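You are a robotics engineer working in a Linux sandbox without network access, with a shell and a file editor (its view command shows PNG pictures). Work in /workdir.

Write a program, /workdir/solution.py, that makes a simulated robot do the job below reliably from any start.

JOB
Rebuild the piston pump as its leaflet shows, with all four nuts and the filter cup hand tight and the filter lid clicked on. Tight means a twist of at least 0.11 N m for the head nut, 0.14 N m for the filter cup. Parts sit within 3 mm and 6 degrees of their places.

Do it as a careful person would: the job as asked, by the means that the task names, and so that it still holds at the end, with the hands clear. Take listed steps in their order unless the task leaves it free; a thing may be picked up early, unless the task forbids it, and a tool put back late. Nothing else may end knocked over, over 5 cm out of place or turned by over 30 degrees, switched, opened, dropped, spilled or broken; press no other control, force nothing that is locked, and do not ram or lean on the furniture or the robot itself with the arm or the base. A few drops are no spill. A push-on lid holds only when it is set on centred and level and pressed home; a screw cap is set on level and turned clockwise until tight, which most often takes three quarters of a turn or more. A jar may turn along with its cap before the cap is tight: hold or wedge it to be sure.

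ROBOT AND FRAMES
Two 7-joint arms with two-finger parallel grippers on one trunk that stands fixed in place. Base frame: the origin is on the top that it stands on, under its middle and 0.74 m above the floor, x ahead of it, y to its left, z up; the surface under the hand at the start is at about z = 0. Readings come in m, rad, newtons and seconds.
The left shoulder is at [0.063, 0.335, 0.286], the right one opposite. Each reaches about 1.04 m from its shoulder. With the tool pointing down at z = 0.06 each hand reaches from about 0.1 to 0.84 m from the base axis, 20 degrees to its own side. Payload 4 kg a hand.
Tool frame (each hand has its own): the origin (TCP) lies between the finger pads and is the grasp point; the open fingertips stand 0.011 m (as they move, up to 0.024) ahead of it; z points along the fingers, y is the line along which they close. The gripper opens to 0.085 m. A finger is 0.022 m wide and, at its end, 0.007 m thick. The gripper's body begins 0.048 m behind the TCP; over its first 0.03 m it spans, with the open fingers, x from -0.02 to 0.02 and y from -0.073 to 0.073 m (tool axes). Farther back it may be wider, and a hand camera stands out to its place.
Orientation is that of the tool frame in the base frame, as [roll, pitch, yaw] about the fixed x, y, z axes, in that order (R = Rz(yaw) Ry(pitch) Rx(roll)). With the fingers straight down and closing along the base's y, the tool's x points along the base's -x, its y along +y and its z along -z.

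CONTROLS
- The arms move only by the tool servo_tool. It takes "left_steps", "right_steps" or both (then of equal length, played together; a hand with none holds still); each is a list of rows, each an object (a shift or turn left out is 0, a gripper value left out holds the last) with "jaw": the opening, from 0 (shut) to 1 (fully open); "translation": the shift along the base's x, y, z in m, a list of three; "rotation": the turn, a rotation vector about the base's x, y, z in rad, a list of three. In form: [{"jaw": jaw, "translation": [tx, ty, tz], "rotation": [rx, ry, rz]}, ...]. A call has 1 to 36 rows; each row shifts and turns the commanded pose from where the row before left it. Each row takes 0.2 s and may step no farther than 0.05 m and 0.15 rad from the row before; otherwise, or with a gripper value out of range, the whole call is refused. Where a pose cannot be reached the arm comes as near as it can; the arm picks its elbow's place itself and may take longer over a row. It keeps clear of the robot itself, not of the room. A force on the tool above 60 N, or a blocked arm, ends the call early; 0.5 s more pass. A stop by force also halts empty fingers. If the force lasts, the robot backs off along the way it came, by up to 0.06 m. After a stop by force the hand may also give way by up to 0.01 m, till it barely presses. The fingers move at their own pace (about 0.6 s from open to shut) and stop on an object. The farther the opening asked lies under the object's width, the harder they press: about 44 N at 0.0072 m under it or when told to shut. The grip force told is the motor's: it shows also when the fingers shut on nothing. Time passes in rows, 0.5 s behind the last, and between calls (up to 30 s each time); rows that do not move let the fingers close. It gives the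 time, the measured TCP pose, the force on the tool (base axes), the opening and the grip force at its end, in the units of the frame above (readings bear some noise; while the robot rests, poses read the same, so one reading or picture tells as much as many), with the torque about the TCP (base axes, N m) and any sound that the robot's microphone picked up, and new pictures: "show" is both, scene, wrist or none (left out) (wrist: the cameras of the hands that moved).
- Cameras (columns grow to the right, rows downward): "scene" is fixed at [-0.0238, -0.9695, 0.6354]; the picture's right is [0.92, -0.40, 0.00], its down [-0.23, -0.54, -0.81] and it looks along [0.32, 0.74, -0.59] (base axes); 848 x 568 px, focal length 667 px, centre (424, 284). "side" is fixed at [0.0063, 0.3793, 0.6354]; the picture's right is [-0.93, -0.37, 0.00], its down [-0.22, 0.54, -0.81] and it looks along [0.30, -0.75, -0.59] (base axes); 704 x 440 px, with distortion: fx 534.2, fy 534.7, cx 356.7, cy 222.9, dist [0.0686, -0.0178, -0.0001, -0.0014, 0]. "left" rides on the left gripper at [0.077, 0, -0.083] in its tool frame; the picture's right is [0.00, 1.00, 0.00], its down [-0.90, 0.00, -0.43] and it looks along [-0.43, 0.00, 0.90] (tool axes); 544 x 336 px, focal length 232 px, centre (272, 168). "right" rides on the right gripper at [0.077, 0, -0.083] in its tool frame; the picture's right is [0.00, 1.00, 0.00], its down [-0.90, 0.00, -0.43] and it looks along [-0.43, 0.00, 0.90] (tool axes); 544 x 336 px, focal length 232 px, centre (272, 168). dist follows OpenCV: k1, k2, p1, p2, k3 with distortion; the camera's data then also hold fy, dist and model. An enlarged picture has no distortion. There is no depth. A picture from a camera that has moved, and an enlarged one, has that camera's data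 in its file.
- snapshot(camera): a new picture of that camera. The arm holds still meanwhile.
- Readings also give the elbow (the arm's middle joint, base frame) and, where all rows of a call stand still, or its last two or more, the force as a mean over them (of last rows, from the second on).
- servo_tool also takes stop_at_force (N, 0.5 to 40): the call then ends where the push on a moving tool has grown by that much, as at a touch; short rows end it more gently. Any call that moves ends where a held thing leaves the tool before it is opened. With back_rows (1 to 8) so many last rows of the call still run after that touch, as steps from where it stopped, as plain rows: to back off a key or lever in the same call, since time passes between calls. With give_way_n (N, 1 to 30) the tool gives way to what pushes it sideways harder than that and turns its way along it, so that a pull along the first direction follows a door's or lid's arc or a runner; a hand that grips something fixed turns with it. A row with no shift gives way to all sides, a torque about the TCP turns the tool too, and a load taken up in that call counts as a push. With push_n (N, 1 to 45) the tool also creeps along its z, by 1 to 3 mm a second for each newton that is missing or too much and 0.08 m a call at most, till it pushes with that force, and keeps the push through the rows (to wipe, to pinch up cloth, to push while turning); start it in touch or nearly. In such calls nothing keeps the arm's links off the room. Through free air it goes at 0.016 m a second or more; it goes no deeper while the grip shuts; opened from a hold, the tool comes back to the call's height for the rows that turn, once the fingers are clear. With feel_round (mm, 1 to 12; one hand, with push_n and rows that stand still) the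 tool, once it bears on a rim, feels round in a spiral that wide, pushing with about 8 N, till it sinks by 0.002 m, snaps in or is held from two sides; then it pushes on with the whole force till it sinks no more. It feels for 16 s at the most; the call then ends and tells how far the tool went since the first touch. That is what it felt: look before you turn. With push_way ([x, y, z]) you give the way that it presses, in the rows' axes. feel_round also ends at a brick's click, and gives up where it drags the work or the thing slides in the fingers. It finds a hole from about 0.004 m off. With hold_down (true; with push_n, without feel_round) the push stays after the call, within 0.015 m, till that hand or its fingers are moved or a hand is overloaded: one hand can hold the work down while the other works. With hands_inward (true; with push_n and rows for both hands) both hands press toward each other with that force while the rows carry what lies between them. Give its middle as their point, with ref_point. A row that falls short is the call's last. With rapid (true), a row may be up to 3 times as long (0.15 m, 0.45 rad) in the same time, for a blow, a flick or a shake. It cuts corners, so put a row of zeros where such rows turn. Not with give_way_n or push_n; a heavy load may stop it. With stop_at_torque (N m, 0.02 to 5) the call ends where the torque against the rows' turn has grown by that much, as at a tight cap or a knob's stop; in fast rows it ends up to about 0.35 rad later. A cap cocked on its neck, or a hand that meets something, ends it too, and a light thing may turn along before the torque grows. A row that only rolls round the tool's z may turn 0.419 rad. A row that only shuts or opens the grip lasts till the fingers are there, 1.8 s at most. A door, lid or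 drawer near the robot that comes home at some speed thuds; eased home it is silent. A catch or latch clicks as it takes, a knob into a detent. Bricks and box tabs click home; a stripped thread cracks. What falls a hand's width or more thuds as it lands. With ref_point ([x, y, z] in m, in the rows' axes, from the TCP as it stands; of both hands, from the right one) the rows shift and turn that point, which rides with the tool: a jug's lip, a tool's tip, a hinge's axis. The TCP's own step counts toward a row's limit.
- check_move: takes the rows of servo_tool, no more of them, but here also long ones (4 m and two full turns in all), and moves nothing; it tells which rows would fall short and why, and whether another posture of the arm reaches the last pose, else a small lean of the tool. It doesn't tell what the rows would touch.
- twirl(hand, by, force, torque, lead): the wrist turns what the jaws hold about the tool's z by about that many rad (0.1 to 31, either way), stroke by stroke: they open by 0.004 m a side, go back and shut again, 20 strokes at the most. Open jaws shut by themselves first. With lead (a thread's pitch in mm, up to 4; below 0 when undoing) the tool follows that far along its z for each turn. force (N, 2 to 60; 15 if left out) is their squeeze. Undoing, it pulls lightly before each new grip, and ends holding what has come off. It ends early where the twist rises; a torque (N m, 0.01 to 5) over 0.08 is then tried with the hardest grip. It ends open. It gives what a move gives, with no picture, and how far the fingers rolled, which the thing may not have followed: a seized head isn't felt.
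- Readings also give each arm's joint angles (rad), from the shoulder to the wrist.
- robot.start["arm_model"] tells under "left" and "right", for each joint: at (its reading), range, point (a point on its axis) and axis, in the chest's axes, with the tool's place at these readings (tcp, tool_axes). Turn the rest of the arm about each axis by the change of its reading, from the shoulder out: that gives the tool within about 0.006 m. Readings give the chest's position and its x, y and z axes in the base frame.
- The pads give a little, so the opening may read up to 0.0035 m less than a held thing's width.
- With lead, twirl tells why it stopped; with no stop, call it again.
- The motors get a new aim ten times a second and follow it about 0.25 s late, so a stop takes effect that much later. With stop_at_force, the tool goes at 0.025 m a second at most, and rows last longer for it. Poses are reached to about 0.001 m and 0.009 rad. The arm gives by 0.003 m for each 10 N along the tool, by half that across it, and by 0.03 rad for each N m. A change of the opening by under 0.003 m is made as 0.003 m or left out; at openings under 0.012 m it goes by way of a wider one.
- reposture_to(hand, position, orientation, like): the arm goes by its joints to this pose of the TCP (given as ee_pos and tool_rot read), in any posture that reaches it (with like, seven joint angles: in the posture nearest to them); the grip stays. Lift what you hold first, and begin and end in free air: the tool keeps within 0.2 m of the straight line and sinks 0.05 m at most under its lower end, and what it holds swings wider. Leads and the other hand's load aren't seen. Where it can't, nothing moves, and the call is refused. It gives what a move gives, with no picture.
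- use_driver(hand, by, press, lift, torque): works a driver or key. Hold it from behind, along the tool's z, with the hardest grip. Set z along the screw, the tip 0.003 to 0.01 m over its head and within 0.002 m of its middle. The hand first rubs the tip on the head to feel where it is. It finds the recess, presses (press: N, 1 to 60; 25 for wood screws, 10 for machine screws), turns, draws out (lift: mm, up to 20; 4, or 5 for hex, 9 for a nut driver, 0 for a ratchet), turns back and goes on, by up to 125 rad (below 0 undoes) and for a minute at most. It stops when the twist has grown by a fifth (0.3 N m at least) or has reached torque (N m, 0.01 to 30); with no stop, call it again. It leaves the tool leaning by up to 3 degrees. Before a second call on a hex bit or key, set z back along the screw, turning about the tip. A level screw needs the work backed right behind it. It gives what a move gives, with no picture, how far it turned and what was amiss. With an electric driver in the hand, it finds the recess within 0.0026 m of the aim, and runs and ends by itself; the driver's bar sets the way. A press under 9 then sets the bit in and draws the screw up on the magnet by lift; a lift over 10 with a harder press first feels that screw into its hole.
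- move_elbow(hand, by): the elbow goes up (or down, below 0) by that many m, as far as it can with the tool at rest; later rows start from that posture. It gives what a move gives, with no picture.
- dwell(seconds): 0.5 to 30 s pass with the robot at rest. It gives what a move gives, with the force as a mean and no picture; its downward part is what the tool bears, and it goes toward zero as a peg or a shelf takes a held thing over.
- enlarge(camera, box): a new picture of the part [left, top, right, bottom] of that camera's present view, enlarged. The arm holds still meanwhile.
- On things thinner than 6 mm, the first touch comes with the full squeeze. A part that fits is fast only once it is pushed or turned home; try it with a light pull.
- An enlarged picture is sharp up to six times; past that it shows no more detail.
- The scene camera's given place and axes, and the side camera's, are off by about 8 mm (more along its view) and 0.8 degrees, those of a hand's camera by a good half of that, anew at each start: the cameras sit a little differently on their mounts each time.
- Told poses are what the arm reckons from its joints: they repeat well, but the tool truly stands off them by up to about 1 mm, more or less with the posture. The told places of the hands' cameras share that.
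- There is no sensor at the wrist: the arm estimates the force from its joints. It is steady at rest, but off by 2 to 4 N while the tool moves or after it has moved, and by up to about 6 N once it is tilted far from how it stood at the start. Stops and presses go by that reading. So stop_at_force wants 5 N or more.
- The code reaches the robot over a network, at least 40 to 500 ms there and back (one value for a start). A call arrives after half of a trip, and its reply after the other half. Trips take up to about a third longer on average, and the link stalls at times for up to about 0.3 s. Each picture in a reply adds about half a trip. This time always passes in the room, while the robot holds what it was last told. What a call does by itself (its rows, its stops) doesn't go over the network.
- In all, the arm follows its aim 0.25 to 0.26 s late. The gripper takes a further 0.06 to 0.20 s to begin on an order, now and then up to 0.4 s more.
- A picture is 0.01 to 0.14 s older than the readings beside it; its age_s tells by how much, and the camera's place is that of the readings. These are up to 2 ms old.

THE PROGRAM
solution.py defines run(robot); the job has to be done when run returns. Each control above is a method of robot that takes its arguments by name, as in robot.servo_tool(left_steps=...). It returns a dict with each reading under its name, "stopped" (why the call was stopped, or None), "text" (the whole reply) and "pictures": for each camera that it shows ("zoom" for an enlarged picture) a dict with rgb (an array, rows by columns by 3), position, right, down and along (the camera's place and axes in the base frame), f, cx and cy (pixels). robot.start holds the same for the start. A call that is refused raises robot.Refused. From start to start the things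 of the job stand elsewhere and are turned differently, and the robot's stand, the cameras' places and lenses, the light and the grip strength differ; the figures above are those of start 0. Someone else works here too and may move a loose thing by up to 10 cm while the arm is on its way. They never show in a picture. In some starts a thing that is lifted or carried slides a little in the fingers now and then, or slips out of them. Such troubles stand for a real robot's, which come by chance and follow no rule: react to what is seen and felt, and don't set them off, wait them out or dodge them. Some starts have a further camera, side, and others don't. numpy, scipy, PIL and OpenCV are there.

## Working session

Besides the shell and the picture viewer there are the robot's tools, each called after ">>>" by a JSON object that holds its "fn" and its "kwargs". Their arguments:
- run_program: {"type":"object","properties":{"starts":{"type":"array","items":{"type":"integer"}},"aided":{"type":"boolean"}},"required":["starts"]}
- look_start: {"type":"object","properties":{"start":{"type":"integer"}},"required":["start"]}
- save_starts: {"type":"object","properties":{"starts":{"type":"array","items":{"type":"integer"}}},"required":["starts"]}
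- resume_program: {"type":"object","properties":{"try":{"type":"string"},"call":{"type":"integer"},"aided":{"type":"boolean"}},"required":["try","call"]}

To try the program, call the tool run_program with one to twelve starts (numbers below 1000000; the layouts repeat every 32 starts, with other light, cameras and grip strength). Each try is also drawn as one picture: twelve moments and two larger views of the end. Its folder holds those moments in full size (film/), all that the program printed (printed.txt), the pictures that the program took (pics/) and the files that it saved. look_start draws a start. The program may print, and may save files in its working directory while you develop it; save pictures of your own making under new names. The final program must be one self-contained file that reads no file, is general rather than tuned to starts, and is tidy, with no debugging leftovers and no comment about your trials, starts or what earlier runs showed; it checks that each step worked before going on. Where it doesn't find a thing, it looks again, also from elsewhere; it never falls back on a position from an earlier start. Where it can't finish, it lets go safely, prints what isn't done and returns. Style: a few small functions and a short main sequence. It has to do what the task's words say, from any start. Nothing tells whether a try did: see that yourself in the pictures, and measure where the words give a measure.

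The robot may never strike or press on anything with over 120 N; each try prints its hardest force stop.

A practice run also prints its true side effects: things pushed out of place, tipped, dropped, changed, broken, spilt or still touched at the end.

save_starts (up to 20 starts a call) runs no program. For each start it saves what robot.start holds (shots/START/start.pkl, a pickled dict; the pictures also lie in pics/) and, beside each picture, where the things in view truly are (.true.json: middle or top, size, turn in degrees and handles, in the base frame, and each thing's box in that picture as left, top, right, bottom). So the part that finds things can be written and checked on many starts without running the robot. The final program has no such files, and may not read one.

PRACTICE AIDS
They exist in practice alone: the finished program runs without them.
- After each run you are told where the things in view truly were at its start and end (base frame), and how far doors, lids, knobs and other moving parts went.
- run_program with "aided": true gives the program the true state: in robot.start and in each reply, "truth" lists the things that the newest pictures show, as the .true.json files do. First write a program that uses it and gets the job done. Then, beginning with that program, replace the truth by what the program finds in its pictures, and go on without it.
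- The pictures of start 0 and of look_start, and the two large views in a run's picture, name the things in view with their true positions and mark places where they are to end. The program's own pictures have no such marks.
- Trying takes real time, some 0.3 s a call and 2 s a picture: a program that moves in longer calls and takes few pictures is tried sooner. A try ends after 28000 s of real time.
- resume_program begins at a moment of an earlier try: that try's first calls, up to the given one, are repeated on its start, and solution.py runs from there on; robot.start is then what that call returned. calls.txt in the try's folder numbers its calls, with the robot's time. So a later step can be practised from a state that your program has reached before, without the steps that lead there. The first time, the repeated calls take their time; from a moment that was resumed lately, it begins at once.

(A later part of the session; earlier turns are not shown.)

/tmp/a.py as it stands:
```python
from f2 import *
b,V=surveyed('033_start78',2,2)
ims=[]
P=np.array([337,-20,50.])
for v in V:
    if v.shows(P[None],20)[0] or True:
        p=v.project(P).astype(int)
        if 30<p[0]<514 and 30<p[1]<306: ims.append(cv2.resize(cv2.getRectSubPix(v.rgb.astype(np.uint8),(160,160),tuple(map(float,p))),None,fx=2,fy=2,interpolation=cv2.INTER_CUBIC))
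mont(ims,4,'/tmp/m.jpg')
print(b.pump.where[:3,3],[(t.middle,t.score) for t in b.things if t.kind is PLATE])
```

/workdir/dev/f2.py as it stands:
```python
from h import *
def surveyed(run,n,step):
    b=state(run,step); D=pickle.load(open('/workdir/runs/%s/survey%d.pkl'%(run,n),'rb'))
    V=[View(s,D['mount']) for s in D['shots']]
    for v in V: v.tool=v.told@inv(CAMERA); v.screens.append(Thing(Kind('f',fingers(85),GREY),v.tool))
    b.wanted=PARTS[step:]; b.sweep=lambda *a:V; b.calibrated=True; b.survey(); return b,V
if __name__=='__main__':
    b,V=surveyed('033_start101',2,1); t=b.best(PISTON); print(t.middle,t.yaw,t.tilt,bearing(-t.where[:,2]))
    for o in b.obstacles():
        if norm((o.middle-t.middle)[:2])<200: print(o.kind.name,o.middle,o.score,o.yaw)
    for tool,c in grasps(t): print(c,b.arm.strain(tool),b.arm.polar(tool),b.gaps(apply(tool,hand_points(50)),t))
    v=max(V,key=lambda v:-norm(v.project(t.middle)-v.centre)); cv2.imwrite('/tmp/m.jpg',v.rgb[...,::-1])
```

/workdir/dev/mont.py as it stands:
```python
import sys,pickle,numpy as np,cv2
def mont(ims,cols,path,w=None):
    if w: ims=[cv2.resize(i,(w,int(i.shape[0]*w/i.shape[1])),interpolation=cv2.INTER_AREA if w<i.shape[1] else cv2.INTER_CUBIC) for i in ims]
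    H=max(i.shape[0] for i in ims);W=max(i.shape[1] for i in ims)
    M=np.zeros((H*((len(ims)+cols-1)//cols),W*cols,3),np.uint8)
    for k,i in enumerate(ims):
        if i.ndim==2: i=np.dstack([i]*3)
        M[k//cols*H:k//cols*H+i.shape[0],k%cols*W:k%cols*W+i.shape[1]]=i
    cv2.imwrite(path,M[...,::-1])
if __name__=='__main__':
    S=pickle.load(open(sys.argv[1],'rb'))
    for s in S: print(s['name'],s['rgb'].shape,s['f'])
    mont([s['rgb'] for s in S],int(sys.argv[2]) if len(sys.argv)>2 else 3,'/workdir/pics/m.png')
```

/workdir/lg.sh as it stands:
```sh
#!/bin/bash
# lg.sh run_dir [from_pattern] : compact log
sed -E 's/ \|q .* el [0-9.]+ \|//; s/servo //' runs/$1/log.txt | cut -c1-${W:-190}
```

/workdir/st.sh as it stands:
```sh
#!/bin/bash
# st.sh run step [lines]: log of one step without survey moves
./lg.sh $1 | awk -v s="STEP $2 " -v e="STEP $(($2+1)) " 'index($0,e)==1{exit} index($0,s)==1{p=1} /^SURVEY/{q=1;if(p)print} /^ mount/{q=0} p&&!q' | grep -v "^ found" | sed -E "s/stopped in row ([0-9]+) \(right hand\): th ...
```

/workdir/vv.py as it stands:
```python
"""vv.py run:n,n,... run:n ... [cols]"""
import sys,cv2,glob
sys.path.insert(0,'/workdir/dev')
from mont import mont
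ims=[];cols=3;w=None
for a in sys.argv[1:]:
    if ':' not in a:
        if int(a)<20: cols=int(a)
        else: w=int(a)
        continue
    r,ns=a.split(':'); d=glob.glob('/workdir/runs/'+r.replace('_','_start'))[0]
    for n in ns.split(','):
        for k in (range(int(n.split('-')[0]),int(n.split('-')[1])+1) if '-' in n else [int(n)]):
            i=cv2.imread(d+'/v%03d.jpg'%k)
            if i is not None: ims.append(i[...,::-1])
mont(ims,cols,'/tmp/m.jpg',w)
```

```bash
cd /workdir; cat src/a_geom.py src/b_parts.py
```

```text
"""Rebuilds the piston pump with the right arm and its hand camera.

Lengths are in mm, angles in rad and poses are 4 x 4 matrices in the base frame.
"""
import contextlib
import functools
import itertools
from dataclasses import dataclass, replace

import cv2
import numpy as np
from scipy import ndimage
from scipy.spatial.transform import Rotation

# ---------------------------------------------------------------- geometry

UP = np.array([0.0, 0.0, 1.0])
inv, norm = np.linalg.inv, np.linalg.norm


def pose(at=(0, 0, 0), turn=(0, 0, 0)):
    matrix = np.eye(4)
    matrix[:3, :3], matrix[:3, 3] = cv2.Rodrigues(np.array(turn, float))[0], at
    return matrix


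def apply(matrix, points):
    return np.asarray(points) @ matrix[:3, :3].T + matrix[:3, 3]


def moved(matrix, shift=(0, 0, 0), turn=(0, 0, 0)):
    """The pose turned about its own origin and shifted, both in base axes."""
    return pose(matrix[:3, 3] + shift, turn) @ pose(-matrix[:3, 3]) @ matrix


def turn_between(a, b):
    return Rotation.from_matrix(b[:3, :3] @ a[:3, :3].T).as_rotvec()


def wrap(angle):
    return (angle + np.pi) % (2 * np.pi) - np.pi


def heading(angle):
    return np.array([np.cos(angle), np.sin(angle), 0.0])


def bearing(vector):
    return np.arctan2(vector[1], vector[0])


def disc(width, x=0, y=0, sides=32):
    angles = np.arange(sides) * 2 * np.pi / sides
    return np.c_[x + width / 2 * np.cos(angles), y + width / 2 * np.sin(angles)]


def slab(length, width, cut=0, x=0, y=0):
    """A rectangle with its corners cut."""
    a, b = length / 2, width / 2
    half = [(a, b - cut), (a - cut, b), (cut - a, b), (-a, b - cut)] if cut else [(a, b), (-a, b)]
    return np.r_[half, -np.array(half)] + (x, y)


class Shape:
    """Convex upright prisms (outline, bottom, top), and outlines (outline, height, facing) on their faces."""

    def __init__(self, solids, marks=()):
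        self.solids, self.marks = list(solids), list(marks)
        self.corners = [np.array([(*p, z) for p in outline for z in ends]) for outline, *ends in solids]
        self.top = max(top for _, _, top in solids)
        bulks = [np.ptp(corners, axis=0).prod() for corners in self.corners]
        self.middle = np.average([corners.mean(0) for corners in self.corners], 0, bulks)
        self.radius = norm(np.vstack(self.corners) - self.middle, axis=1).max()
        self.planes, rows = [], []

        def edge(a, b, face, other, limb=False):
            count = max(1, round(norm(b - a) / (0.35 + self.radius / 22)))
            for t in (np.arange(count) + 0.5) / count:
                rows.append(np.r_[a + t * (b - a), (b - a) / norm(b - a), face, other, limb])

        for outline, bottom, top in solids:
            flat = np.c_[outline, np.zeros(len(outline))]
            ahead = np.roll(flat, -1, 0)
            sides = np.cross(ahead - flat, UP) / norm(ahead - flat, axis=1)[:, None]
            self.planes.append((np.r_[sides, [UP, -UP]], np.r_[(sides * flat).sum(1), top, -bottom]))
            for a, b, side, before in zip(flat, ahead, sides, np.roll(sides, 1, 0)):
                edge(a + top * UP, b + top * UP, UP, side)
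                edge(a + bottom * UP, b + bottom * UP, -UP, side)
                edge(a + bottom * UP, a + top * UP, side, before, len(outline) > 8)
        for outline, height, facing in marks:
            flat = np.c_[outline, np.full(len(outline), height)]
            for a, b in zip(flat, np.roll(flat, -1, 0)):
                edge(a, b, facing * UP, facing * UP)
        self.edges = np.array(rows)

    def hides(self, points, eye):
        """Which points lie behind the shape, seen from the eye (all in the shape's frame)."""
        hidden = np.zeros(len(points), bool)
        for normals, offsets in self.planes:
            start, rate = points @ normals.T - offsets + 0.1, (eye - points) @ normals.T + 1e-9
            enter = np.where(rate < 0, -start / rate, 0).max(1)
            hidden |= np.maximum(enter, 0) < np.where(rate > 0, -start / rate, 1).min(1)
        return hidden

    def distance(self, points):
        """About how far the nearest of the points is from the shape (below 0 inside it)."""
        return min((points @ normals.T - offsets).max(1).min() for normals, offsets in self.planes)

    def visible_edges(self, eye):
        """Points on the edges that the eye sees, and the edges' directions there."""
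        points, along, face, other, limb = np.split(self.edges, [3, 6, 9, 12], axis=1)
        front, other_front = ((eye - points) * face).sum(1) > 0, ((eye - points) * other).sum(1) > 0
        seen = np.where(limb[:, 0] > 0, front != other_front, front | other_front)
        seen[seen] = ~self.hides(points[seen], eye)
        return points[seen], along[seen]


# ---------------------------------------------------------------- the things on the bench

# Sets of weights on a pixel's log colour, taken relative to the bench's. Each gives about 1 for that paint.
GREY, RED, BRASS = [(-2.6, 0, 2.6)], [(1, -2, 1)], [(-3, 6, -3)]
COPPER, BROWN = [(3.5, -2.3, -1.2), (1.5, 4.5, -6)], [(10, -20, 10), (20, -20, 0)]
UPRIGHT, LYING, UPSIDE_DOWN = ANY_SIDE = 0, np.pi / 2, np.pi
FLAT_SIDES = UPRIGHT, UPSIDE_DOWN


@dataclass(eq=False)
class Kind:
    name: str
    shape: Shape
    paint: list
    period: float = 0     # the turn about its axis after which it looks the same; 0 for round ones
    tips: float = 0       # how high on it the fingertips end
    tilts: tuple = (UPRIGHT,)

    def resting(self, at, yaw, tilt=UPRIGHT, spin=0):
        """The pose in which it lies with its middle over this point of a level surface."""
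        turned = pose(turn=yaw * UP) @ pose(turn=(tilt, 0, 0)) @ pose(turn=spin * UP)
        offset = np.r_[apply(turned, self.shape.middle)[:2], apply(turned, np.vstack(self.shape.corners))[:, 2].min()]
        return pose(at - offset) @ turned


@dataclass(eq=False)
class Thing:
    kind: Kind
    where: np.ndarray
    score: float = 1.0

    @property
    def middle(self):
        return apply(self.where, self.kind.shape.middle)

    @property
    def corners(self):
        return apply(self.where, np.vstack(self.kind.shape.corners))

    @property
    def yaw(self):
        return bearing(self.where[:, 0])

    @property
    def foot(self):
        return self.corners[:, 2].min()

    @property
    def tilt(self):
        return np.arccos(np.clip(self.where[2, 2], -1, 1))

    def width(self, tool):
        """How wide its main body is between the fingers of a hand in this pose."""
        return np.ptp(apply(self.where, self.kind.shape.corners[0]) @ tool[:3, 1])

    def distance(self, points):
        return self.kind.shape.distance(apply(inv(self.where), points))

    def covers(self, other):
        """Whether the two stand in one place."""
        return self.distance([(*other.middle[:2], z) for z in (5, 15, other.middle[2])]) < 3

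    def add(self, part):
        """Takes a part that now sits on this thing into its shape."""
        on = inv(self.where) @ part.where
        own, new = self.kind.shape, part.kind.shape
        solids = [(outline @ on[:2, :2].T + on[:2, 3], low + on[2, 3], top + on[2, 3]) for outline, low, top in new.solids]
        marks = [(outline @ on[:2, :2].T + on[:2, 3], height + on[2, 3], facing) for outline, height, facing in new.marks]
        self.kind = replace(self.kind, shape=Shape(own.solids + solids, own.marks + marks))


STUDS = [(30, 19), (-30, -19), (30, -19), (-30, 19)]
POCKETS = [(11.5, 0), (-11.5, 0)]
DECK = slab(78, 56, 4)


def stud_holes(*heights):
    return [(disc(7.1, *stud, 16), z, 1 if z else -1) for stud in STUDS for z in heights]


CRANKCASE = Kind("crankcase", Shape(
    [(slab(132, 108, 8), 0, 12), (slab(96, 76, 10), 12, 50)] + [(disc(5.7, *stud, 10), 50, 133.3) for stud in STUDS],
    [(disc(30), 50, 1)]), RED, np.pi)
CYLINDER = Kind("finned cylinder", Shape(
    [(DECK, 0, 44)], stud_holes(0, 44) + [(disc(39), 44, 1), (disc(39), 0, -1)]), GREY, np.pi, 24)
PISTON = Kind("piston", Shape(
    [(disc(37.7), 40.2, 61.6), (disc(36.5), 61.3, 65.9), (disc(37.8), 56.4, 57.6), (disc(37.8), 60.4, 61.6),
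     (disc(8.7, sides=12), 0, 38), (disc(12, sides=12), 2.8, 9)], [(disc(35.8), 38, -1)]), GREY, 0, 50, (UPRIGHT, LYING))
CROWN = Shape([(disc(36.9), 65.6, 65.8)])       # all that shows of the piston in its bore
PLATE = Kind("valve plate", Shape(
    [(DECK, 0, 8)], stud_holes(0, 8) + [(disc(16.2, *at, 20), 8, 1) for at in POCKETS]), BRASS, np.pi, 1.5, FLAT_SIDES)
VALVE = Kind("disc valve", Shape(
    [(disc(15), 0.9, 14.2), (disc(12.6), 0, 0.9), (disc(6.1, sides=12), 15, 16.6)], [(disc(13.2), 15, 1)]),
    COPPER, 0, 6, ANY_SIDE)
HEAD = Kind("cylinder head", Shape(
    [(DECK, 0, 20), (disc(20, sides=16), 20, 26), (disc(11.5, sides=12), 26, 34.5)],
    stud_holes(0, 20)), GREY, np.pi, 4)
NUT = Kind("head nut", Shape(
    [(disc(14.8, sides=6), 1.7, 16), (disc(15, sides=18), 0.2, 1.7)],
    [(disc(6.6, sides=16), 16, 1), (disc(6.6, sides=16), 0.2, -1)]), GREY, np.pi / 3, 6, ANY_SIDE)
CUP = Kind("filter cup", Shape(
    [(disc(50), 0, 30)], [(disc(44), 30, 1), (disc(12, sides=16), 0, -1)]), GREY, 0, 12, ANY_SIDE)
FILTER = Kind("pleated filter", Shape(
    [(disc(42), 23.9, 25.7), (disc(42), 0.3, 2.1), (disc(40.2), 2.1, 23.9)],
    [(disc(22.9), 25.7, 1), (disc(22.9), 0.3, -1)]), COPPER, 0, 17, (UPRIGHT, LYING))
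LID = Kind("filter lid", Shape(
    [(disc(57), 0, 14.5)], [(disc(22), 18, 1)] * 3 + [(disc(51), 0, -1)]),       # its white spot tells its top
    GREY, 0, 3, FLAT_SIDES)
PARTS = [CYLINDER, PISTON, PLATE, VALVE, VALVE, HEAD, NUT, NUT, NUT, NUT, CUP, FILTER, LID]
BULKY = [CYLINDER, PLATE, HEAD, CUP, FILTER, LID]

NUT_BLOCK = Kind("nut block", Shape([(slab(150, 104), 0, 11)]), BROWN, np.pi)
PISTON_BLOCK = Kind("piston block", Shape([(slab(60, 60), 0, 31)], [(disc(14, sides=16), 31, 1)]), BROWN, np.pi / 2)
PLATE_REST = Kind("plate rest", Shape([(slab(90, 39), 0, 11.5)]), BROWN, np.pi)
LEAFLET = Kind("leaflet", Shape(
    [(slab(24, 420, x=12), 0, 16)] + [(slab(193 - x, 420, x=(193 + x) / 2), 0, 1.37 * (x + 12)) for x in range(12, 190, 24)]),
    GREY, 2 * np.pi)
PULLEY = Kind("pulley", Shape([(slab(56, 14, y=63), 3, 59)]), GREY)        # in the crankcase's frame
POLE = Thing(Kind("camera pole", Shape(
    [(disc(104), 0, 95), (slab(150, 64), 60, 115), (slab(100, 56, x=-30), 115, 280)]), GREY), np.eye(4))
```

```bash
cd /workdir; cat src/c_fit.py src/d_find.py
```

```text
# ---------------------------------------------------------------- pictures and model fitting

def sample(image, pixels):
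    pixels = np.atleast_3d(pixels.astype(np.float32)).reshape(len(pixels), -1, 2)
    return cv2.remap(image, pixels, None, cv2.INTER_LINEAR, borderMode=cv2.BORDER_REPLICATE)


def contrast(change, level):
    """Relative change of colour. Hue counts most, since grain and shadows hardly alter it."""
    change = change / (level + 20)
    bright = change.mean(-1, keepdims=True)
    return np.sqrt(bright[..., 0] ** 2 + 4 * ((change - bright) ** 2).sum(-1))


class View:
    """A picture of the hand camera, with the camera's pose and the things that may hide others in it."""

    def __init__(self, picture, mount):
        self.rgb = picture["rgb"].astype(np.float32)
        self.focal, self.centre = picture["f"], np.array([picture["cx"], picture["cy"]]) - 0.5
        self.told = pose(np.array(picture["position"]) * 1000)
        self.told[:3, :3] = Rotation.from_matrix(np.c_[picture["right"], picture["down"], picture["along"]]).as_matrix()
        self.camera, self.screens, self.ridge_maps = self.told @ mount, [], {}

    def project(self, points):
        local = apply(inv(self.camera), points)
        return self.focal * local[..., :2] / np.maximum(local[..., 2:], 1) + self.centre

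    def lift(self, pixel, height):
        """The point at this height that the pixel shows."""
        ray = self.camera[:3, :3] @ np.r_[(np.array(pixel) - self.centre) / self.focal, 1]
        return self.camera[:3, 3] + ray * (height - self.camera[2, 3]) / ray[2]

    def scale(self, point):
        """Pixels per mm at a point."""
        return self.focal / max(apply(inv(self.camera), point)[2], 1)

    def shows(self, points, margin=3):
        pixels = self.project(points)
        inside = ((pixels > margin) & (pixels < np.array(self.rgb.shape[1::-1]) - margin)).all(-1)
        for screen in self.screens:
            own = inv(screen.where)
            inside[inside] = ~screen.kind.shape.hides(apply(own, points[inside]), apply(own, self.camera[:3, 3]))
        return inside

    def edges(self, shape, where):
        """The shape's visible edge points, their pixels and the edges' normals in the picture."""
        points, along = shape.visible_edges(apply(inv(where), self.camera[:3, 3]))
        points, along = apply(where, points), along @ where[:3, :3].T
        pixels = self.project(points)
        step = self.project(points + along) - pixels
        length = norm(step, axis=1)
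        keep = self.shows(points) & (length > 0.25 * self.scale(where[:3, 3]))
        return points[keep], pixels[keep], step[keep, ::-1] * (1, -1) / length[keep, None]

    def ridges(self, blur):
        """Edge strength (0 to 1) across each of eight directions."""
        if blur not in self.ridge_maps:
            soft = cv2.GaussianBlur(self.rgb, None, blur)
            dy, dx = np.gradient(soft * 2.5 * blur, axis=(0, 1))
            strong = np.array([contrast(dx * c + dy * s, soft) for c, s, _ in
                               (heading(k * np.pi / 8).astype(np.float32) for k in range(8))])
            strong = np.maximum(strong - 0.7 * np.roll(strong, 4, 0), 0)
            self.ridge_maps[blur] = strong / (strong + 0.2)
        return self.ridge_maps[blur]

    def match(self, pixels, normals, reach):
        """How far along each normal the picture's edge lies, and how clear it is (0 to 1)."""
        steps = np.arange(-int(reach) - 3, int(reach) + 4)
        line = pixels[:, None] + steps[:, None] * normals[:, None]
        aside = normals[:, None, ::-1] * (1, -1)
        colours = sum(sample(self.rgb, line + k * aside) for k in (-1, 0, 1)) / 3
        colours = ndimage.gaussian_filter1d(colours, 0.8, axis=1)
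        strength = contrast(1.5 * (colours[:, 2:] - colours[:, :-2]), colours.mean(1, keepdims=True))
        left, mid, right = strength[:, :-2], strength[:, 1:-1], strength[:, 2:]
        shift = steps[2:-2] + 0.5 * (right - left) / np.maximum(2 * mid - left - right, 1e-6)
        clear = np.where((mid >= left) & (mid > right), mid ** 2 / (mid ** 2 + 0.15 ** 2), 0)
        best = np.arange(len(pixels)), (clear / (1 + (shift / reach) ** 2)).argmax(1)
        return np.clip(shift[best], -reach - 2, reach + 2), clear[best]


def brightness(views, points):
    return np.median(np.vstack([sample(view.rgb, view.project(points)[None])[0][view.shows(points)] for view in views]))


def search(view, shape, guesses, reach):
    """Slides each guessed pose level by up to reach; gives the one whose edges lie best on the picture's."""
    best = 0, guesses[0]
    for where in guesses:
        middle = apply(where, shape.middle)
        span = reach * view.scale(middle)
        stride = 1 if span < 14 else 2 if span < 50 else 3
        _, pixels, normals = view.edges(shape, where)
        if len(pixels) < 12:
            continue
        thin = slice(None, None, 1 + len(pixels) // 160)
        ways = np.round(np.arctan2(normals[thin, 1], normals[thin, 0]) * 8 / np.pi).astype(int) % 8
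        steps = np.arange(-int(span / stride) - 1, int(span / stride) + 2) * stride
        maps = view.ridges(0.3 + 0.7 * stride)
        columns, rows = (np.clip(np.round(pixels[thin, k]).astype(int)[:, None] + steps, 0, maps.shape[2 - k] - 1)
                         for k in (0, 1))
        scores = maps[ways[:, None, None], rows[:, :, None], columns[:, None, :]].mean(0)
        row, column = np.unravel_index(scores.argmax(), scores.shape)
        if scores.max() > best[0]:
            pixel = view.project(middle) + (steps[column], steps[row])
            best = scores.max(), moved(where, view.lift(pixel, middle[2]) - middle)
    return best[1]


def edge_equations(view, shape, where, reach):
    """Weighted rows that tie a small shift and turn of the shape to the edges found, and how well these agree."""
    points, pixels, normals = view.edges(shape, where)
    if len(points) < 12:
        return np.zeros((0, 3)), np.zeros((0, 3)), np.zeros(0), 0.0
    shift, clear = view.match(pixels, normals, reach)
    local = apply(inv(view.camera), points)
    slope = np.c_[normals, -(normals * local[:, :2]).sum(1) / local[:, 2]] * view.focal / local[:, 2:]
    weight = np.sqrt(clear / (1 + (shift / (0.4 * reach)) ** 2))
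    agreement = np.mean(clear * np.exp(-(shift / max(1.2, 0.25 * view.scale(where[:3, 3]))) ** 2))
    return points, slope @ view.camera[:3, :3].T * weight[:, None], shift * weight, agreement


FLAT, LEVEL, FREE = (1, 1, 0, 0, 0, 1), (1, 1, 1, 0, 0, 1), (1, 1, 1, 1, 1, 1)


def refine(views, shape, where, freedom=LEVEL, reaches=(6, 4, 3, 2, 2), held=None):
    """Fits the pose (its free shifts and turns, in base axes) to the edges. Gives it and their agreement.

    A held thing is tied to the pose in which it was gripped: firmly sideways, and loosely where it can slide or turn.
    """
    for reach in reaches:
        middle, stiffness, off = apply(where, shape.middle), np.full(6, 0.5), np.zeros(6)
        if held is not None:
            off = np.r_[middle - apply(held, shape.middle), turn_between(held, where) * shape.radius]
            stiffness = 200 / (1 + (off * (0, 0, 1, 1, 1, 1) / 1.5) ** 2)
        points, slopes, shifts, agreements = zip(*(edge_equations(view, shape, where, reach) for view in views))
        points, slopes, shifts = np.vstack(points), np.vstack(slopes), np.concatenate(shifts)
        rows = np.c_[slopes, np.cross(points - middle, slopes) / shape.radius] * freedom
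        step = np.linalg.solve(rows.T @ rows + np.diag(stiffness), rows.T @ shifts - stiffness * off)
        where = pose(middle + step[:3], step[3:] / shape.radius) @ pose(-middle) @ where
    return where, np.mean(agreements)


def fit_near(view, shape, where):
    """Like refine, for a shape close before a camera that may be well off its told place, along its view too."""
    ray = where[:3, 3] - view.camera[:3, 3]
    guesses = [search(view, shape, [moved(where, share * ray)], 14) for share in np.arange(-0.15, 0.16, 0.025)]
    return max((refine([view], shape, guess, reaches=(6, 5, 4, 3, 2, 2)) for guess in guesses), key=lambda fit: fit[1])


def fit_mount(views, shape, where, told, seen):
    """Fits how the camera sits on the hand to a shape on the bench, whose pose is fitted too.

    A point on the hand, whose place in the camera's frame is told, has to come out where it is seen.
    """
    mount, stiffness = np.eye(4), np.repeat([0.5, 0.5, 0.5, 8], 3)
    across = 40 * np.c_[np.eye(2), -seen[:2] / seen[2]]
    for slide, reach in zip((25, 20, 12, 6, 0, 0, 0, 0, 0, 0), (5, 5, 5, 4, 5, 4, 3, 2, 2, 2)):
        point = apply(inv(mount), told)
        rows, shifts = [np.c_[np.zeros((2, 6)), across, np.cross(point, across) / 100]], [across @ point]
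        for view in views:
            view.camera = view.told @ mount
            near = search(view, shape, [where], slide) if slide else where
            points, slopes, shift, _ = edge_equations(view, shape, near, reach)
            local, local_slopes = apply(inv(view.camera), points), slopes @ view.camera[:3, :3]
            rows.append(np.c_[np.c_[slopes, np.cross(points - where[:3, 3], slopes) / 100] * FLAT,
                              -local_slopes, -np.cross(local, local_slopes) / 100])
            shifts.append(shift + slopes @ (near - where)[:3, 3])
        rows, shifts = np.vstack(rows), np.concatenate(shifts)
        off = np.r_[np.zeros(6), mount[:3, 3], 100 * turn_between(np.eye(4), mount)]
        step = np.linalg.solve(rows.T @ rows + np.diag(stiffness), rows.T @ shifts - stiffness * off)
        where, mount = moved(where, step[:3], step[3:6] / 100), mount @ pose(step[6:9], step[9:] / 100)
    return mount, where


# ---------------------------------------------------------------- finding things

CELL, CORNER, CELLS = 2, np.array([-120, -860]), (420, 620)
LEVELS = (0, 11.5)      # a part stands on the bench or on one of the blocks


def paint_map(views, paint, height):
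    """A plan of the bench that tells how much of this paint the views show at this height."""
    bench = np.median(np.log([view.rgb[::8, ::8] + 10 for view in views]), (0, 1, 2))
    plane = np.array([[CELL, 0, CORNER[0]], [0, CELL, CORNER[1]], [0, 0, height], [0, 0, 1]])
    total = 0
    for view in views:
        tint = np.log(cv2.GaussianBlur(view.rgb, None, 0.7) + 10) - bench
        likeness = np.clip((tint @ np.transpose(paint)).min(2), 0, 1)
        clear = np.ones(likeness.shape, np.float32)
        for corners in (apply(screen.where, solid) for screen in view.screens for solid in screen.kind.shape.corners):
            if apply(inv(view.camera), corners)[:, 2].min() > 5:
                cv2.fillConvexPoly(clear, cv2.convexHull(view.project(corners).astype(np.int32)), 0)
        lens = np.c_[view.focal * np.eye(3, 2), np.r_[view.centre, 1]]
        total += cv2.warpPerspective(np.dstack([likeness * clear, clear]).astype(np.float32),
                                     lens @ inv(view.camera)[:3] @ plane, CELLS,
                                     flags=cv2.INTER_LINEAR | cv2.WARP_INVERSE_MAP)
    return total[..., 0] / np.maximum(total[..., 1], 1)


def spots(views, kind, count, yaws, tilt=UPRIGHT):
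    """The places (x, y, yaw, strength) where a patch of the kind's paint has the outline of its main body."""
    outline, _, top = kind.shape.solids[0]
    half = int(norm(outline, axis=1).max() / CELL) + 8
    plan = paint_map(views, kind.paint, 0.7 * np.ptp(outline[:, 1]) if tilt == LYING else top)
    responses = []
    for yaw in yaws:
        corners = apply(pose(turn=yaw * UP), kind.shape.corners[0])[::2, :2] / CELL + half
        inside = cv2.fillConvexPoly(np.zeros((2 * half + 1,) * 2), (corners * 16).astype(np.int32), 1, shift=4)
        gap = ndimage.distance_transform_edt(1 - inside)
        ring = (gap > 1.5) & (gap < 6)
        responses.append(cv2.filter2D(plan, -1, inside / inside.sum() - ring / ring.sum(), borderType=0))
    best, turn = np.max(responses, 0), np.argmax(responses, 0)
    rows, columns = np.nonzero((best == ndimage.maximum_filter(best, half)) & (best > 0.12))
    found = np.c_[np.c_[columns, rows] * CELL + CORNER, yaws[turn[rows, columns]], best[rows, columns]]
    return found[np.argsort(-found[:, 3])[:count]]


def best_views(views, thing):
    """The views that show most of the thing, the nearest first."""
    shares = np.array([view.shows(thing.corners).mean() for view in views])
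    views = [view for view, share in zip(views, shares) if share >= max(0.9 * shares.max(), 0.4)]
    return sorted(views, key=lambda view: -view.scale(thing.middle))


def identify(views, kind, at, yaw, reach, tilts):
    """The thing of this kind near the place that agrees best with the views, on whichever level and side it lies."""
    found = [Thing(kind, kind.resting(np.r_[at[:2], 0], yaw, tilts[0]), 0.0)]
    views = best_views(views, found[0])
    for level, tilt in itertools.product(LEVELS if kind in PARTS else [0], tilts if views else []):
        where, fine = kind.resting(np.r_[at[:2], level], yaw, tilt), np.arange(-4, 5) * 1.5 / kind.shape.radius
        for turns in (np.arange(30) * np.pi / 15, fine) if tilt == LYING else [fine if kind.period else [0]]:
            middle = apply(where, kind.shape.middle)
            where = search(views[0], kind.shape, [pose(middle, turn * UP) @ pose(-middle) @ where for turn in turns], reach)
        where, score = refine(views, kind.shape, where, FLAT)
        found.append(Thing(kind, where, score * (1 - 0.028 * tilt)))
    return max(found, key=lambda thing: thing.score)


def tumbled(views, near, reach):
    """Like identify, for a thing near this one that may lean or lie any way up."""
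    def evidence(thing):
        edges = sum(len(view.edges(shape, thing.where)[0]) for view in views)
        return (thing.score - 0.3) * edges ** 0.5 * (1 - 0.03 * thing.tilt) * (-5 < thing.foot < 55)

    kind, shape, views, guesses = near.kind, near.kind.shape, best_views(views, near), [[near.where]]
    if not views:
        return Thing(kind, near.where, 0.0)
    for tilt in np.linspace(0, np.pi, 9):
        for spin in np.linspace(0, kind.period, max(round(2.5 * kind.period * np.sin(tilt)), 1), endpoint=False):
            guesses.append([kind.resting(near.middle * (1, 1, 0), yaw, tilt, spin) for yaw in np.arange(24) * np.pi / 12])
    found = [Thing(kind, *refine(views[:3], shape, search(view, shape, turned, reach), FREE, (14, 10, 7, 5)))
             for turned in guesses for view in views[:2]]
    found = [Thing(kind, *refine(views, shape, thing.where, FREE)) for thing in sorted(found, key=evidence)[-8:]]
    return max(found, key=evidence)


def find(views, kinds):
    """The things of these kinds that the views may show, the likeliest first. Those listed rule out others in their places."""
    found, kept, sure = [], [], []
    for kind, tilt in [(kind, tilt) for kind in dict.fromkeys(kinds) for tilt in kind.tilts if tilt != UPSIDE_DOWN]:
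        yaws = np.arange(0, kind.period, 0.1) if kind.period > 1.1 else np.zeros(1)
        for x, y, yaw, strength in spots(views, kind, 10 + 3 * kinds.count(kind), yaws, tilt):
            found.append(identify(views, kind, (x, y), yaw, 12, [tilt]))
            found[-1].score *= min(1, 0.5 + strength) * (0.87 if tilt else 1)
    for thing in sorted(found, key=lambda thing: -thing.score):
        alike = [other for other in kept if other.kind is thing.kind]
        if thing.score > 0.25 and not any(other.covers(thing) for other in sure + alike):
            kept.append(thing)
            sure += [thing] if len(alike) < kinds.count(thing.kind) else []
    return kept


def find_tumbled(views, kind, known):
    """Fits the kind, any way up, to the patches of its paint that the known things don't account for."""
    places = [Thing(kind, kind.resting((x, y, 0), yaw)) for x, y, yaw, _ in spots(views, kind, 20, np.arange(0, 3.1, 0.2))]
    places = [place for place in places if not any(other.covers(place) for other in known)]
    found = [tumbled(views, place, 22) for place in places[:6]]
    return [replace(thing, score=0.85 * thing.score) for thing in found]


def find_leaflet(views, pump):
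    """The leaflet stands on a wedge behind the pump and faces the robot; it is found by its lower edge."""
    found = spots(views, LEAFLET, 9, np.arange(-0.3, 0.31, 0.03))
    found = sorted(found[(found[:, 3] > 0.2) & (found[:, 0] > pump[0, 3])], key=lambda spot: norm(spot[:2] - pump[:2, 3]))
    return [Thing(LEAFLET, pose((x, y, 0), yaw * UP)) for x, y, yaw, _ in found[:1]]
```

```bash
cd /workdir; python vv.py 036_125:22-26 3 520; ls runs/036_start125 | head -30; cat dev/h.py dev/nw.py
```

```text
calls.txt
film
film.png
log.txt
pics
printed.txt
solution.py
state0.pkl
state1.pkl
state2.pkl
survey1.pkl
survey2.pkl
v001.jpg
v002.jpg
v003.jpg
v004.jpg
v005.jpg
v006.jpg
v007.jpg
v008.jpg
v009.jpg
v010.jpg
v011.jpg
v012.jpg
v013.jpg
v014.jpg
v015.jpg
v016.jpg
v017.jpg
v018.jpg
from lib import *
KK = {k.name: k for k in PARTS + [NUT_BLOCK, PISTON_BLOCK, LEAFLET]}
def state(run,i):
    S=pickle.load(open('/workdir/runs/%s/state%d.pkl'%(run,i),'rb'))
    arm=Arm.__new__(Arm); arm.side='right'; arm.mount,arm.shoulder,arm.lens=S['mount'],S['shoulder'],S['lens']
    arm.reading={'right_tool_rot':[np.pi,0,0],'right_ee_pos':[.35,-.2,.3],'right_gripper_width':.03,'right_joint angles':[0,0,0,1.5,0,1.5,0]}
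    arm.reaches=lambda *a:True
    b=Bench(arm); b.pump=Thing(replace(CRANKCASE,shape=Shape(*S['pump'][:2])),S['pump'][2]); b.things=[Thing(KK[n],w,s) for n,w,s in S['things'] if n in KK]
    return b
from h import *
def flip(b):
    if b.pump.where[0,1]<0:
        sh=b.pump.kind.shape; b.pump.where=moved(b.pump.where,turn=np.pi*UP)
def test(b,t,n=3):
    print(t.kind.name,t.middle,'tilt %.2f'%t.tilt,t.score)
    def option(tool,cost=0):
        w=t.width(tool); return cost+15*(w>70) if w<OPEN-3 else np.inf,min(w+12,OPEN),tool
    t0=time.time()
    try: g=choose(b,itertools.starmap(option,grasps(t)),t,least=-9)
    except Trouble as e: print('   NO WAY'); return
    floor,*gaps=b.gaps(apply(g,hand_points(round(t.width(g)+12))),t)
    print('   yaw %.2f lean %.2f gap %.1f floor %.1f roll %.2f'%(yaw_of(g),lean_of(g),min(gaps,default=99),floor,b.arm.polar(g)[3]),'%.1fs'%(time.time()-t0))
if __name__=='__main__':
  for run,i,kind in (('035_start113',3,VALVE),('035_start110',9,NUT)):
    b=state(run,i); flip(b); test(b,b.best(kind))
  b=state('035_start85',4); flip(b); b.things=[t for t in b.things if t.kind is not VALVE]
  for yaw in np.arange(0,6.2,0.785): test(b,Thing(VALVE,VALVE.resting(np.array((400,-141,0)),yaw,LYING)))
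```

View /tmp/m.jpg

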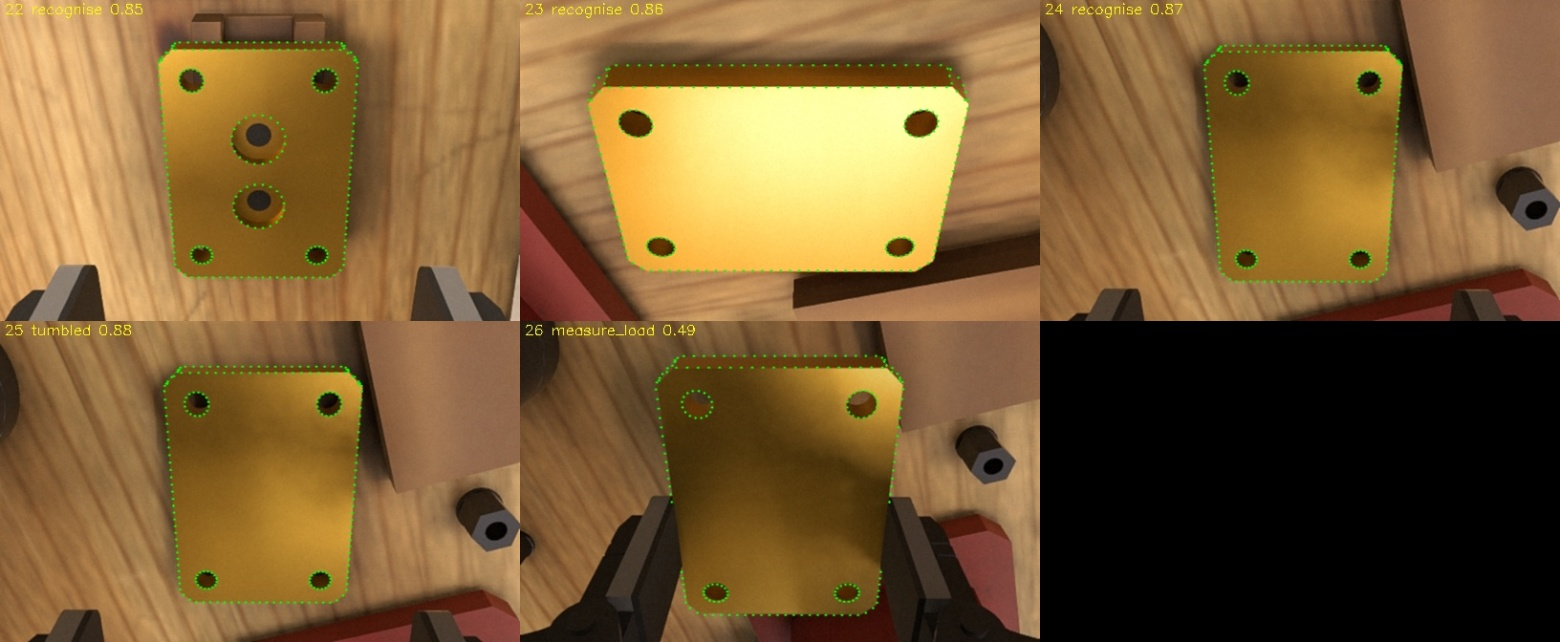

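```bash
cd /workdir/dev; cat a.py; cat lib.py; cat x_drop.py
```

```text
from h import *
b=state('033_start91',9); t=[t for t in b.things if t.kind is NUT and t.middle[0]<40][0]
def opt(thing):
    def option(tool,cost=0):
        width=thing.width(tool); return cost+15*(width>70) if width<82 else np.inf,min(width+12,OPEN),tool
    t0=time.time(); tool=choose(b,itertools.starmap(option,grasps(thing)),thing,least=-3)
    print(thing.kind.name,'tilt %.2f'%thing.tilt,b.arm.polar(tool),'roll %.2f'%tool[2,1],'w %.1f'%thing.width(tool),b.gaps(apply(tool,hand_points(round(option(tool)[1]))),thing).round(1),'%.1fs'%(time.time()-t0)); return tool
opt(t)
b=state('033_start101',1); b.things+=[Thing(PISTON,PISTON.resting(np.array([251.75,-92.7,0]),2.7603,LYING))]; opt(b.things[-1])
b=state('033_start78',2)
def chain(th):
    for n in range(5):
        tool=opt(th); b.load=Thing(th.kind,as_gripped(th,tool)); b.arm.reading['right_gripper_width']=th.width(tool)/1e3
        try:
            step=[s for s in STEPS if s.kind is th.kind][0]; p=choose(b,ways_to_place(b,step)); print('   place',b.arm.polar(p)); return
        except Trouble:
            t0=time.time(); p=choose(b,ways_to_lay(b)); th=Thing(th.kind,p@b.load.where); print('   lay',b.arm.polar(p),th.middle,'tilt %.2f foot %.1f'%(th.tilt,th.foot),'%.1fs'%(time.time()-t0))
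for k,at,yaw,tilt,spin in [(PLATE,(327,-25,12),LYING,LYING,LYING),(PLATE,(327,-25,12),-LYING,LYING,LYING),(PLATE,(400,60,0),0.4,np.pi,0),(PLATE,(400,60,0),0.4,0.25,0.6),(PLATE,(400,60,0),0.4,2.98,0.6),(HEAD,(400,60,0),0.4,2.7,0),(LID,(400,60,0),0.4,np.pi,0),(CUP,(400,60,0),0.4,np.pi,0)]:
    print('==',k.name,tilt); b.things=[t for t in b.things if t.kind is not k and norm(t.middle[:2]-at[:2])>70]; chain(Thing(k,k.resting(np.array(at),yaw,tilt,spin)))
import sys,glob,pickle,time
sys.path.insert(0,'/workdir/dev')
from mont import mont
for f in sorted(glob.glob('/workdir/src/[a-z]_*.py')): exec(compile(open(f).read(),f,'exec'))
np.set_printoptions(suppress=True,precision=2,linewidth=200)
RUNS=sorted(glob.glob('/workdir/runs/022_*/shots.pkl'))+sorted(glob.glob('/workdir/runs/*/survey.pkl'))
def load(f,calibrate=True):
    D=pickle.load(open(f,'rb')); S=D['shots']; T={}
    for s in S:
        for t in s.get('truth',[]):
            if 'centre' in t: T[(t['name'],round(t['centre'][0],2),round(t['centre'][1],2))]=t
    T=list(T.values()); V=[View(s,np.eye(4)) for s in S]
    t=[t for t in T if t['name']=='pump crankcase'][0]
    pump=pose((t['centre'][0]*1e3-8,t['centre'][1]*1e3,0),(0,0,-np.pi/2))
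    if not calibrate: return V,T,pump
    mount,p,sc=fit_mount([v for v in V if v.shows(pump[None,:3,3])[0]],CRANKCASE.shape,pump)
    for v in V: v.camera=v.told@mount
    return V,T,p,mount,sc,pump
def true_pose(t): return pose(np.r_[t['centre'][:2],t['foot_top_z'][0]]*1e3,(0,0,np.radians(t['yaw'])))
KINDS={k.name:k for k in PARTS}
import json,os
def pics(run):
    out=[]
    for f in sorted(glob.glob('/workdir/runs/%s/pics/*_zoom.png'%run)):
        j=json.load(open(f[:-3]+'json')); j['rgb']=cv2.imread(f)[...,::-1].copy(); j['name']=f; out.append(j)
    return out
import re
def fits(run,stepname,whos):
    """(view, pose) of the first fit after each move"""
    P=pics(run); E=[int(l.split()[0]) for l in open('/workdir/runs/%s/calls.txt'%run) if 'enlarge' in l]; assert len(E)==len(P),(len(E),len(P))
    out=[];step='';n=0;w=85;k=0;lastwho=None
    for l in open('/workdir/runs/%s/log.txt'%run):
        if l.startswith('STEP'): step=' '.join(l.split()[2:-4])
        if l.startswith(' mount'):
            a=[float(x) for x in re.findall(r'-?\d+\.?\d*',l)[:6]]; mount=pose(a[:3],np.array(a[3:])*1e-3)
        m=re.match(r'  #(\d+) .* w ([\d.]+) ',l)
        if m: n=int(m[1]); w=float(m[2]); k=-1; lastwho=None
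        m=re.match(r' fit \d+ (\w+) \[(.*?)\] yaw (\S+) tilt \[(.*?)\] score ([\d.]+)',l)
        if not m: continue
        new=m[1]!=lastwho; k+= new and m[1]!='seen_on_pump'; lastwho=m[1]
        if new and step==stepname and m[1] in whos:
            v=View(P[[i for i,e in enumerate(E) if e>n][k]],mount); v.tool=v.told@inv(CAMERA); v.screens.append(Thing(Kind('f',fingers(w),GREY),v.tool))
            t=np.radians([float(x) for x in m[4].split()])
            if norm(t)<0.3: out.append((v,pose([float(x) for x in m[2].split()],(-t[1],t[0],0))@pose(turn=np.radians(float(m[3]))*UP),float(m[5]),m[1]))
    return out

def persevere(bench, step):
    arm = bench.arm; rng = np.random.default_rng(int(abs(arm.lens['f']) * 1000) + int(bench.pump.where[1, 3]) % 97)
    for n, kind in enumerate([PLATE, CYLINDER, HEAD, LID, PLATE, CUP, FILTER, PISTON]):
        try:
            if n == 4: bench.fell_at = None; bench.survey()
            thing = bench.best(kind)
            if not thing: log('none', kind.name); continue
            log('PICK', kind.name, 'tilt', thing.tilt)
            a = thing.middle; pick(bench, thing)
            away = (a - bench.pump.middle) * (1, 1, 0); at = bench.pump.where[:3, 3] + away / norm(away) * rng.uniform(70, max(min(norm(away), 170), 71)) + 175 * UP
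            lean = rng.uniform(0.2, 1.1)
            bench.travel(choose(bench, [(rng.uniform(0, 20), 60, hand_pose(at, y, lean)) for y in np.arange(12) * np.pi / 6], least=10))
            bench.release(); arm.grip(OPEN); spot = arm.tool[:3, 3]; k = len(SHOTS)
            bench.look_round(spot)
            pickle.dump(dict(shots=SHOTS[k:], mount=arm.mount, kind=kind.name, spot=spot, pump=bench.pump.where, things=[(t.kind.name, t.where, t.score) for t in bench.things]), open('drop%d.pkl' % n, 'wb'))
        except Trouble as e:
            log('PRINT', e)
            if bench.load: bench.release()
del STEPS[1:]
```

```bash
cd /workdir; W=200 ./st.sh 036_start110 10 70; grep -n "^ found filter\|^ mount" runs/036_start110/log.txt
```

```text
STEP 10 filter cup call 504 real 1475
 #505 check right hand would fall short: row 10, 11, 12, 13, 14, 15 (row 10: the arm would meet the robot's body; short by 0.049 m and 0.262 rad; another posture of the arm reaches the last pose)
 #506 check right hand would fall short: row 10, 11, 12, 13, 14, 15, 16, 17 (row 10: the arm would meet the robot's body; short by 0.042 m and 0.244 rad; another posture of the arm reaches the last p
 #507 check right hand would fall short: row 10, 11, 12, 13, 14, 15, 16 (row 10: the arm would meet the robot's body; short by 0.042 m and 0.227 rad; another posture of the arm reaches the last pose)
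 #508 check right hand would fall short: row 9, 10, 11, 12, 13, 14, 15, 16 (row 9: the arm would meet the robot's body; short by 0.006 m and 0.035 rad; another posture of the arm reaches the last pos
PRINT Trouble: the hand finds no way to the place.
SURVEY
 mount [ 0.18 1.83 -6.1 ] [ 2.51 -1.11 0.65] pump [280.86 -54.73 0. ] yaw -89.8 tilt [0. 0.]
 #547 check right hand would fall short: row 13, 14, 15, 16, 17, 18, 19, 20, 21, 22 (row 13: the arm would meet the robot's body; short by 0.006 m and 0.035 rad; another posture of the arm reaches th
 #548 check right hand would fall short: row 15, 16, 17, 18, 19, 20, 21, 22 (row 15: the arm would meet the robot's body; short by 0.034 m and 0.192 rad; another posture of the arm reaches the last p
 #549 check right hand would fall short: row 15, 16, 17, 18, 19, 20, 21, 22 (row 15: the arm would meet the robot's body; short by 0.04 m and 0.227 rad; another posture of the arm reaches the last po
 #550 check right hand would fall short: row 15, 16, 17, 18, 19, 20, 21 (row 15: the arm would meet the robot's body; short by 0.029 m and 0.157 rad; another posture of the arm reaches the last pose)
 #551 check right hand would fall short: row 14, 15, 16, 17, 18, 19, 20, 21, 22, 23 (row 14: the arm would meet the robot's body; short by 0.01 m and 0.07 rad; another posture of the arm reaches the 
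PRINT Trouble: the hand finds no way to the place.
SURVEY
 mount [ 0.18 1.83 -6.1 ] [ 2.51 -1.11 0.65] pump [280.69 -54.82 0. ] yaw -89.7 tilt [0. 0.]
 #585 check right hand would fall short: row 15, 16, 17, 18, 19, 20, 21, 22 (row 15: the arm would meet the robot's body; short by 0.013 m and 0.07 rad; another posture of the arm reaches the last po
 #586 check right hand would fall short: row 14, 15, 16, 17, 18, 19, 20, 21, 22, 23 (row 14: the arm would meet the robot's body; short by 0.034 m and 0.209 rad; another posture of the arm reaches th
 #587 check right hand would fall short: row 14, 15, 16, 17, 18, 19, 20, 21, 22 (row 14: the arm would meet the robot's body; short by 0.021 m and 0.122 rad; another posture of the arm reaches the la
 #588 check right hand would fall short: row 15, 16, 17, 18, 19, 20, 21, 22, 23 (row 15: the arm would meet the robot's body; short by 0.023 m and 0.122 rad; another posture of the arm reaches the la
PRINT Trouble: the hand finds no way to the place.
SURVEY
 mount [ 0.18 1.83 -6.1 ] [ 2.51 -1.11 0.65] pump [280.56 -55.01 0. ] yaw -89.8 tilt [0. 0.]
 #627 check right hand would fall short: row 15, 16, 17, 18, 19, 20, 21, 22 (row 15: the arm would meet the robot's body; short by 0.019 m and 0.105 rad; another posture of the arm reaches the last p
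 #628 check right hand would fall short: row 14, 15, 16, 17, 18, 19, 20, 21, 22, 23 (row 14: the arm would meet the robot's body; short by 0.041 m and 0.262 rad; another posture of the arm reaches th
 #629 check right hand would fall short: row 14, 15, 16, 17, 18, 19, 20, 21, 22 (row 14: the arm would meet the robot's body; short by 0.03 m and 0.175 rad; another posture of the arm reaches the las
 #630 check right hand would fall short: row 15, 16, 17, 18, 19, 20, 21, 22, 23 (row 15: the arm would meet the robot's body; short by 0.029 m and 0.157 rad; another posture of the arm reaches the la
PRINT Trouble: the hand finds no way to the place.
SURVEY
 mount [ 0.18 1.83 -6.1 ] [ 2.51 -1.11 0.65] pump [280.4 -54.93 0. ] yaw -89.9 tilt [0. 0.]
 #670 1309.0 8 [334.1 -57.7 166.4] F [-1.0, -0.4, 0.0] Mz -0.07 w 62.3 0.1
 #671 1312.4 2 sf14 [333.8 -56.9 99.7] F [0.6, -0.6, 1.8] Mz 0.0 w 62.3 0.0
 fit hover filter cup [348.83 -51.3 25. ] yaw -86.6 tilt [-57.2 -3.38] moved [-0.13 5.19 0. ] score 0.28 SIDE 1 ['0.13', '0.28', '0.17']
 fit 115 recognise [349.32 -51.53 26.31] yaw -86.6 tilt [-57.2 -3.38] score 0.30 
 fit 116 tumbled filter cup [333.27 -52.07 26.75] tilt 1.61 foot 1.3 score 0.32
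PRINT Trouble: the filter cup is not where it was seen.
SURVEY
 mount [ 0.18 1.83 -6.1 ] [ 2.51 -1.11 0.65] pump [280.66 -54.78 0. ] yaw -89.7 tilt [0. 0.]
 #706 check right hand would fall short: row 15, 16, 17, 18, 19, 20, 21, 22 (row 15: the arm would meet the robot's body; short by 0.022 m and 0.122 rad; another posture of the arm reaches the last p
 #707 check right hand would fall short: row 14, 15, 16, 17, 18, 19, 20, 21, 22 (row 14: the arm would meet the robot's body; short by 0.033 m and 0.192 rad; another posture of the arm reaches the la
PRINT Trouble: the hand finds no way to the place.
SURVEY
 mount [ 0.18 1.83 -6.1 ] [ 2.51 -1.11 0.65] pump [280.36 -54.98 0. ] yaw -89.8 tilt [0. 0.]
 #746 check right hand would fall short: row 15, 16, 17, 18, 19, 20, 21, 22 (row 15: the arm would meet the robot's body; short by 0.014 m and 0.07 rad; another posture of the arm reaches the last po
 #747 check right hand would fall short: row 14, 15, 16, 17, 18, 19, 20, 21, 22, 23 (row 14: the arm would meet the robot's body; short by 0.035 m and 0.227 rad; another posture of the arm reaches th
 #748 check right hand would fall short: row 14, 15, 16, 17, 18, 19, 20, 21, 22 (row 14: the arm would meet the robot's body; short by 0.022 m and 0.14 rad; another posture of the arm reaches the las
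 #749 check right hand would fall short: row 14, 15, 16, 17, 18, 19, 20, 21, 22 (row 14: the arm would meet the robot's body; short by 0.014 m and 0.07 rad; another posture of the arm reaches the las
PRINT Trouble: the hand finds no way to the place.
PRINT Stopped: the filter cup could not be fitted. Not done: filter cup, pleated filter, filter lid.
 #750 1466.0 2 [280.4 -55. 319.9] F [0.7, -1.1, -1.2] Mz -0.22 w 85.1 0.2
END real 1894
22: mount [ 0.18  1.83 -6.1 ] [ 2.51 -1.11  0.65] pump [280.6 -55.1   0. ] yaw -90.0 tilt [0. 0.]
29: found filter cup 0.60@-12,-243,15
31: found filter lid 0.78@328,-321,7
534: mount [ 0.18  1.83 -6.1 ] [ 2.51 -1.11  0.65] pump [280.86 -54.73   0.  ] yaw -89.8 tilt [0. 0.]
535: found filter cup 0.66@-11,-243,15 0.46@632,-769,36(1.6) 0.42@696,-514,25(1.6)
537: found filter lid 0.85@328,-321,7
564: mount [ 0.18  1.83 -6.1 ] [ 2.51 -1.11  0.65] pump [280.69 -54.82   0.  ] yaw -89.7 tilt [0. 0.]
565: found filter cup 0.62@-12,-243,15
567: found filter lid 0.82@328,-321,7
598: mount [ 0.18  1.83 -6.1 ] [ 2.51 -1.11  0.65] pump [280.56 -55.01   0.  ] yaw -89.8 tilt [0. 0.]
599: found filter cup 0.62@-12,-243,15 0.50@699,-673,36(1.6)
601: found filter lid 0.83@328,-321,7
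632: mount [ 0.18  1.83 -6.1 ] [ 2.51 -1.11  0.65] pump [280.4  -54.93   0.  ] yaw -89.9 tilt [0. 0.]
633: found filter cup 0.64@-12,-243,15 0.45@633,-769,36(1.6) 0.43@690,-515,36(1.6)
635: found filter lid 0.84@328,-321,7
662: mount [ 0.18  1.83 -6.1 ] [ 2.51 -1.11  0.65] pump [280.66 -54.78   0.  ] yaw -89.7 tilt [0. 0.]
663: found filter cup 0.63@-12,-243,15
665: found filter lid 0.87@328,-321,7
694: mount [ 0.18  1.83 -6.1 ] [ 2.51 -1.11  0.65] pump [280.36 -54.98   0.  ] yaw -89.8 tilt [0. 0.]
695: found filter cup 0.60@-12,-243,15 0.51@715,-673,25(1.6)
697: found filter lid 0.82@328,-321,7
```

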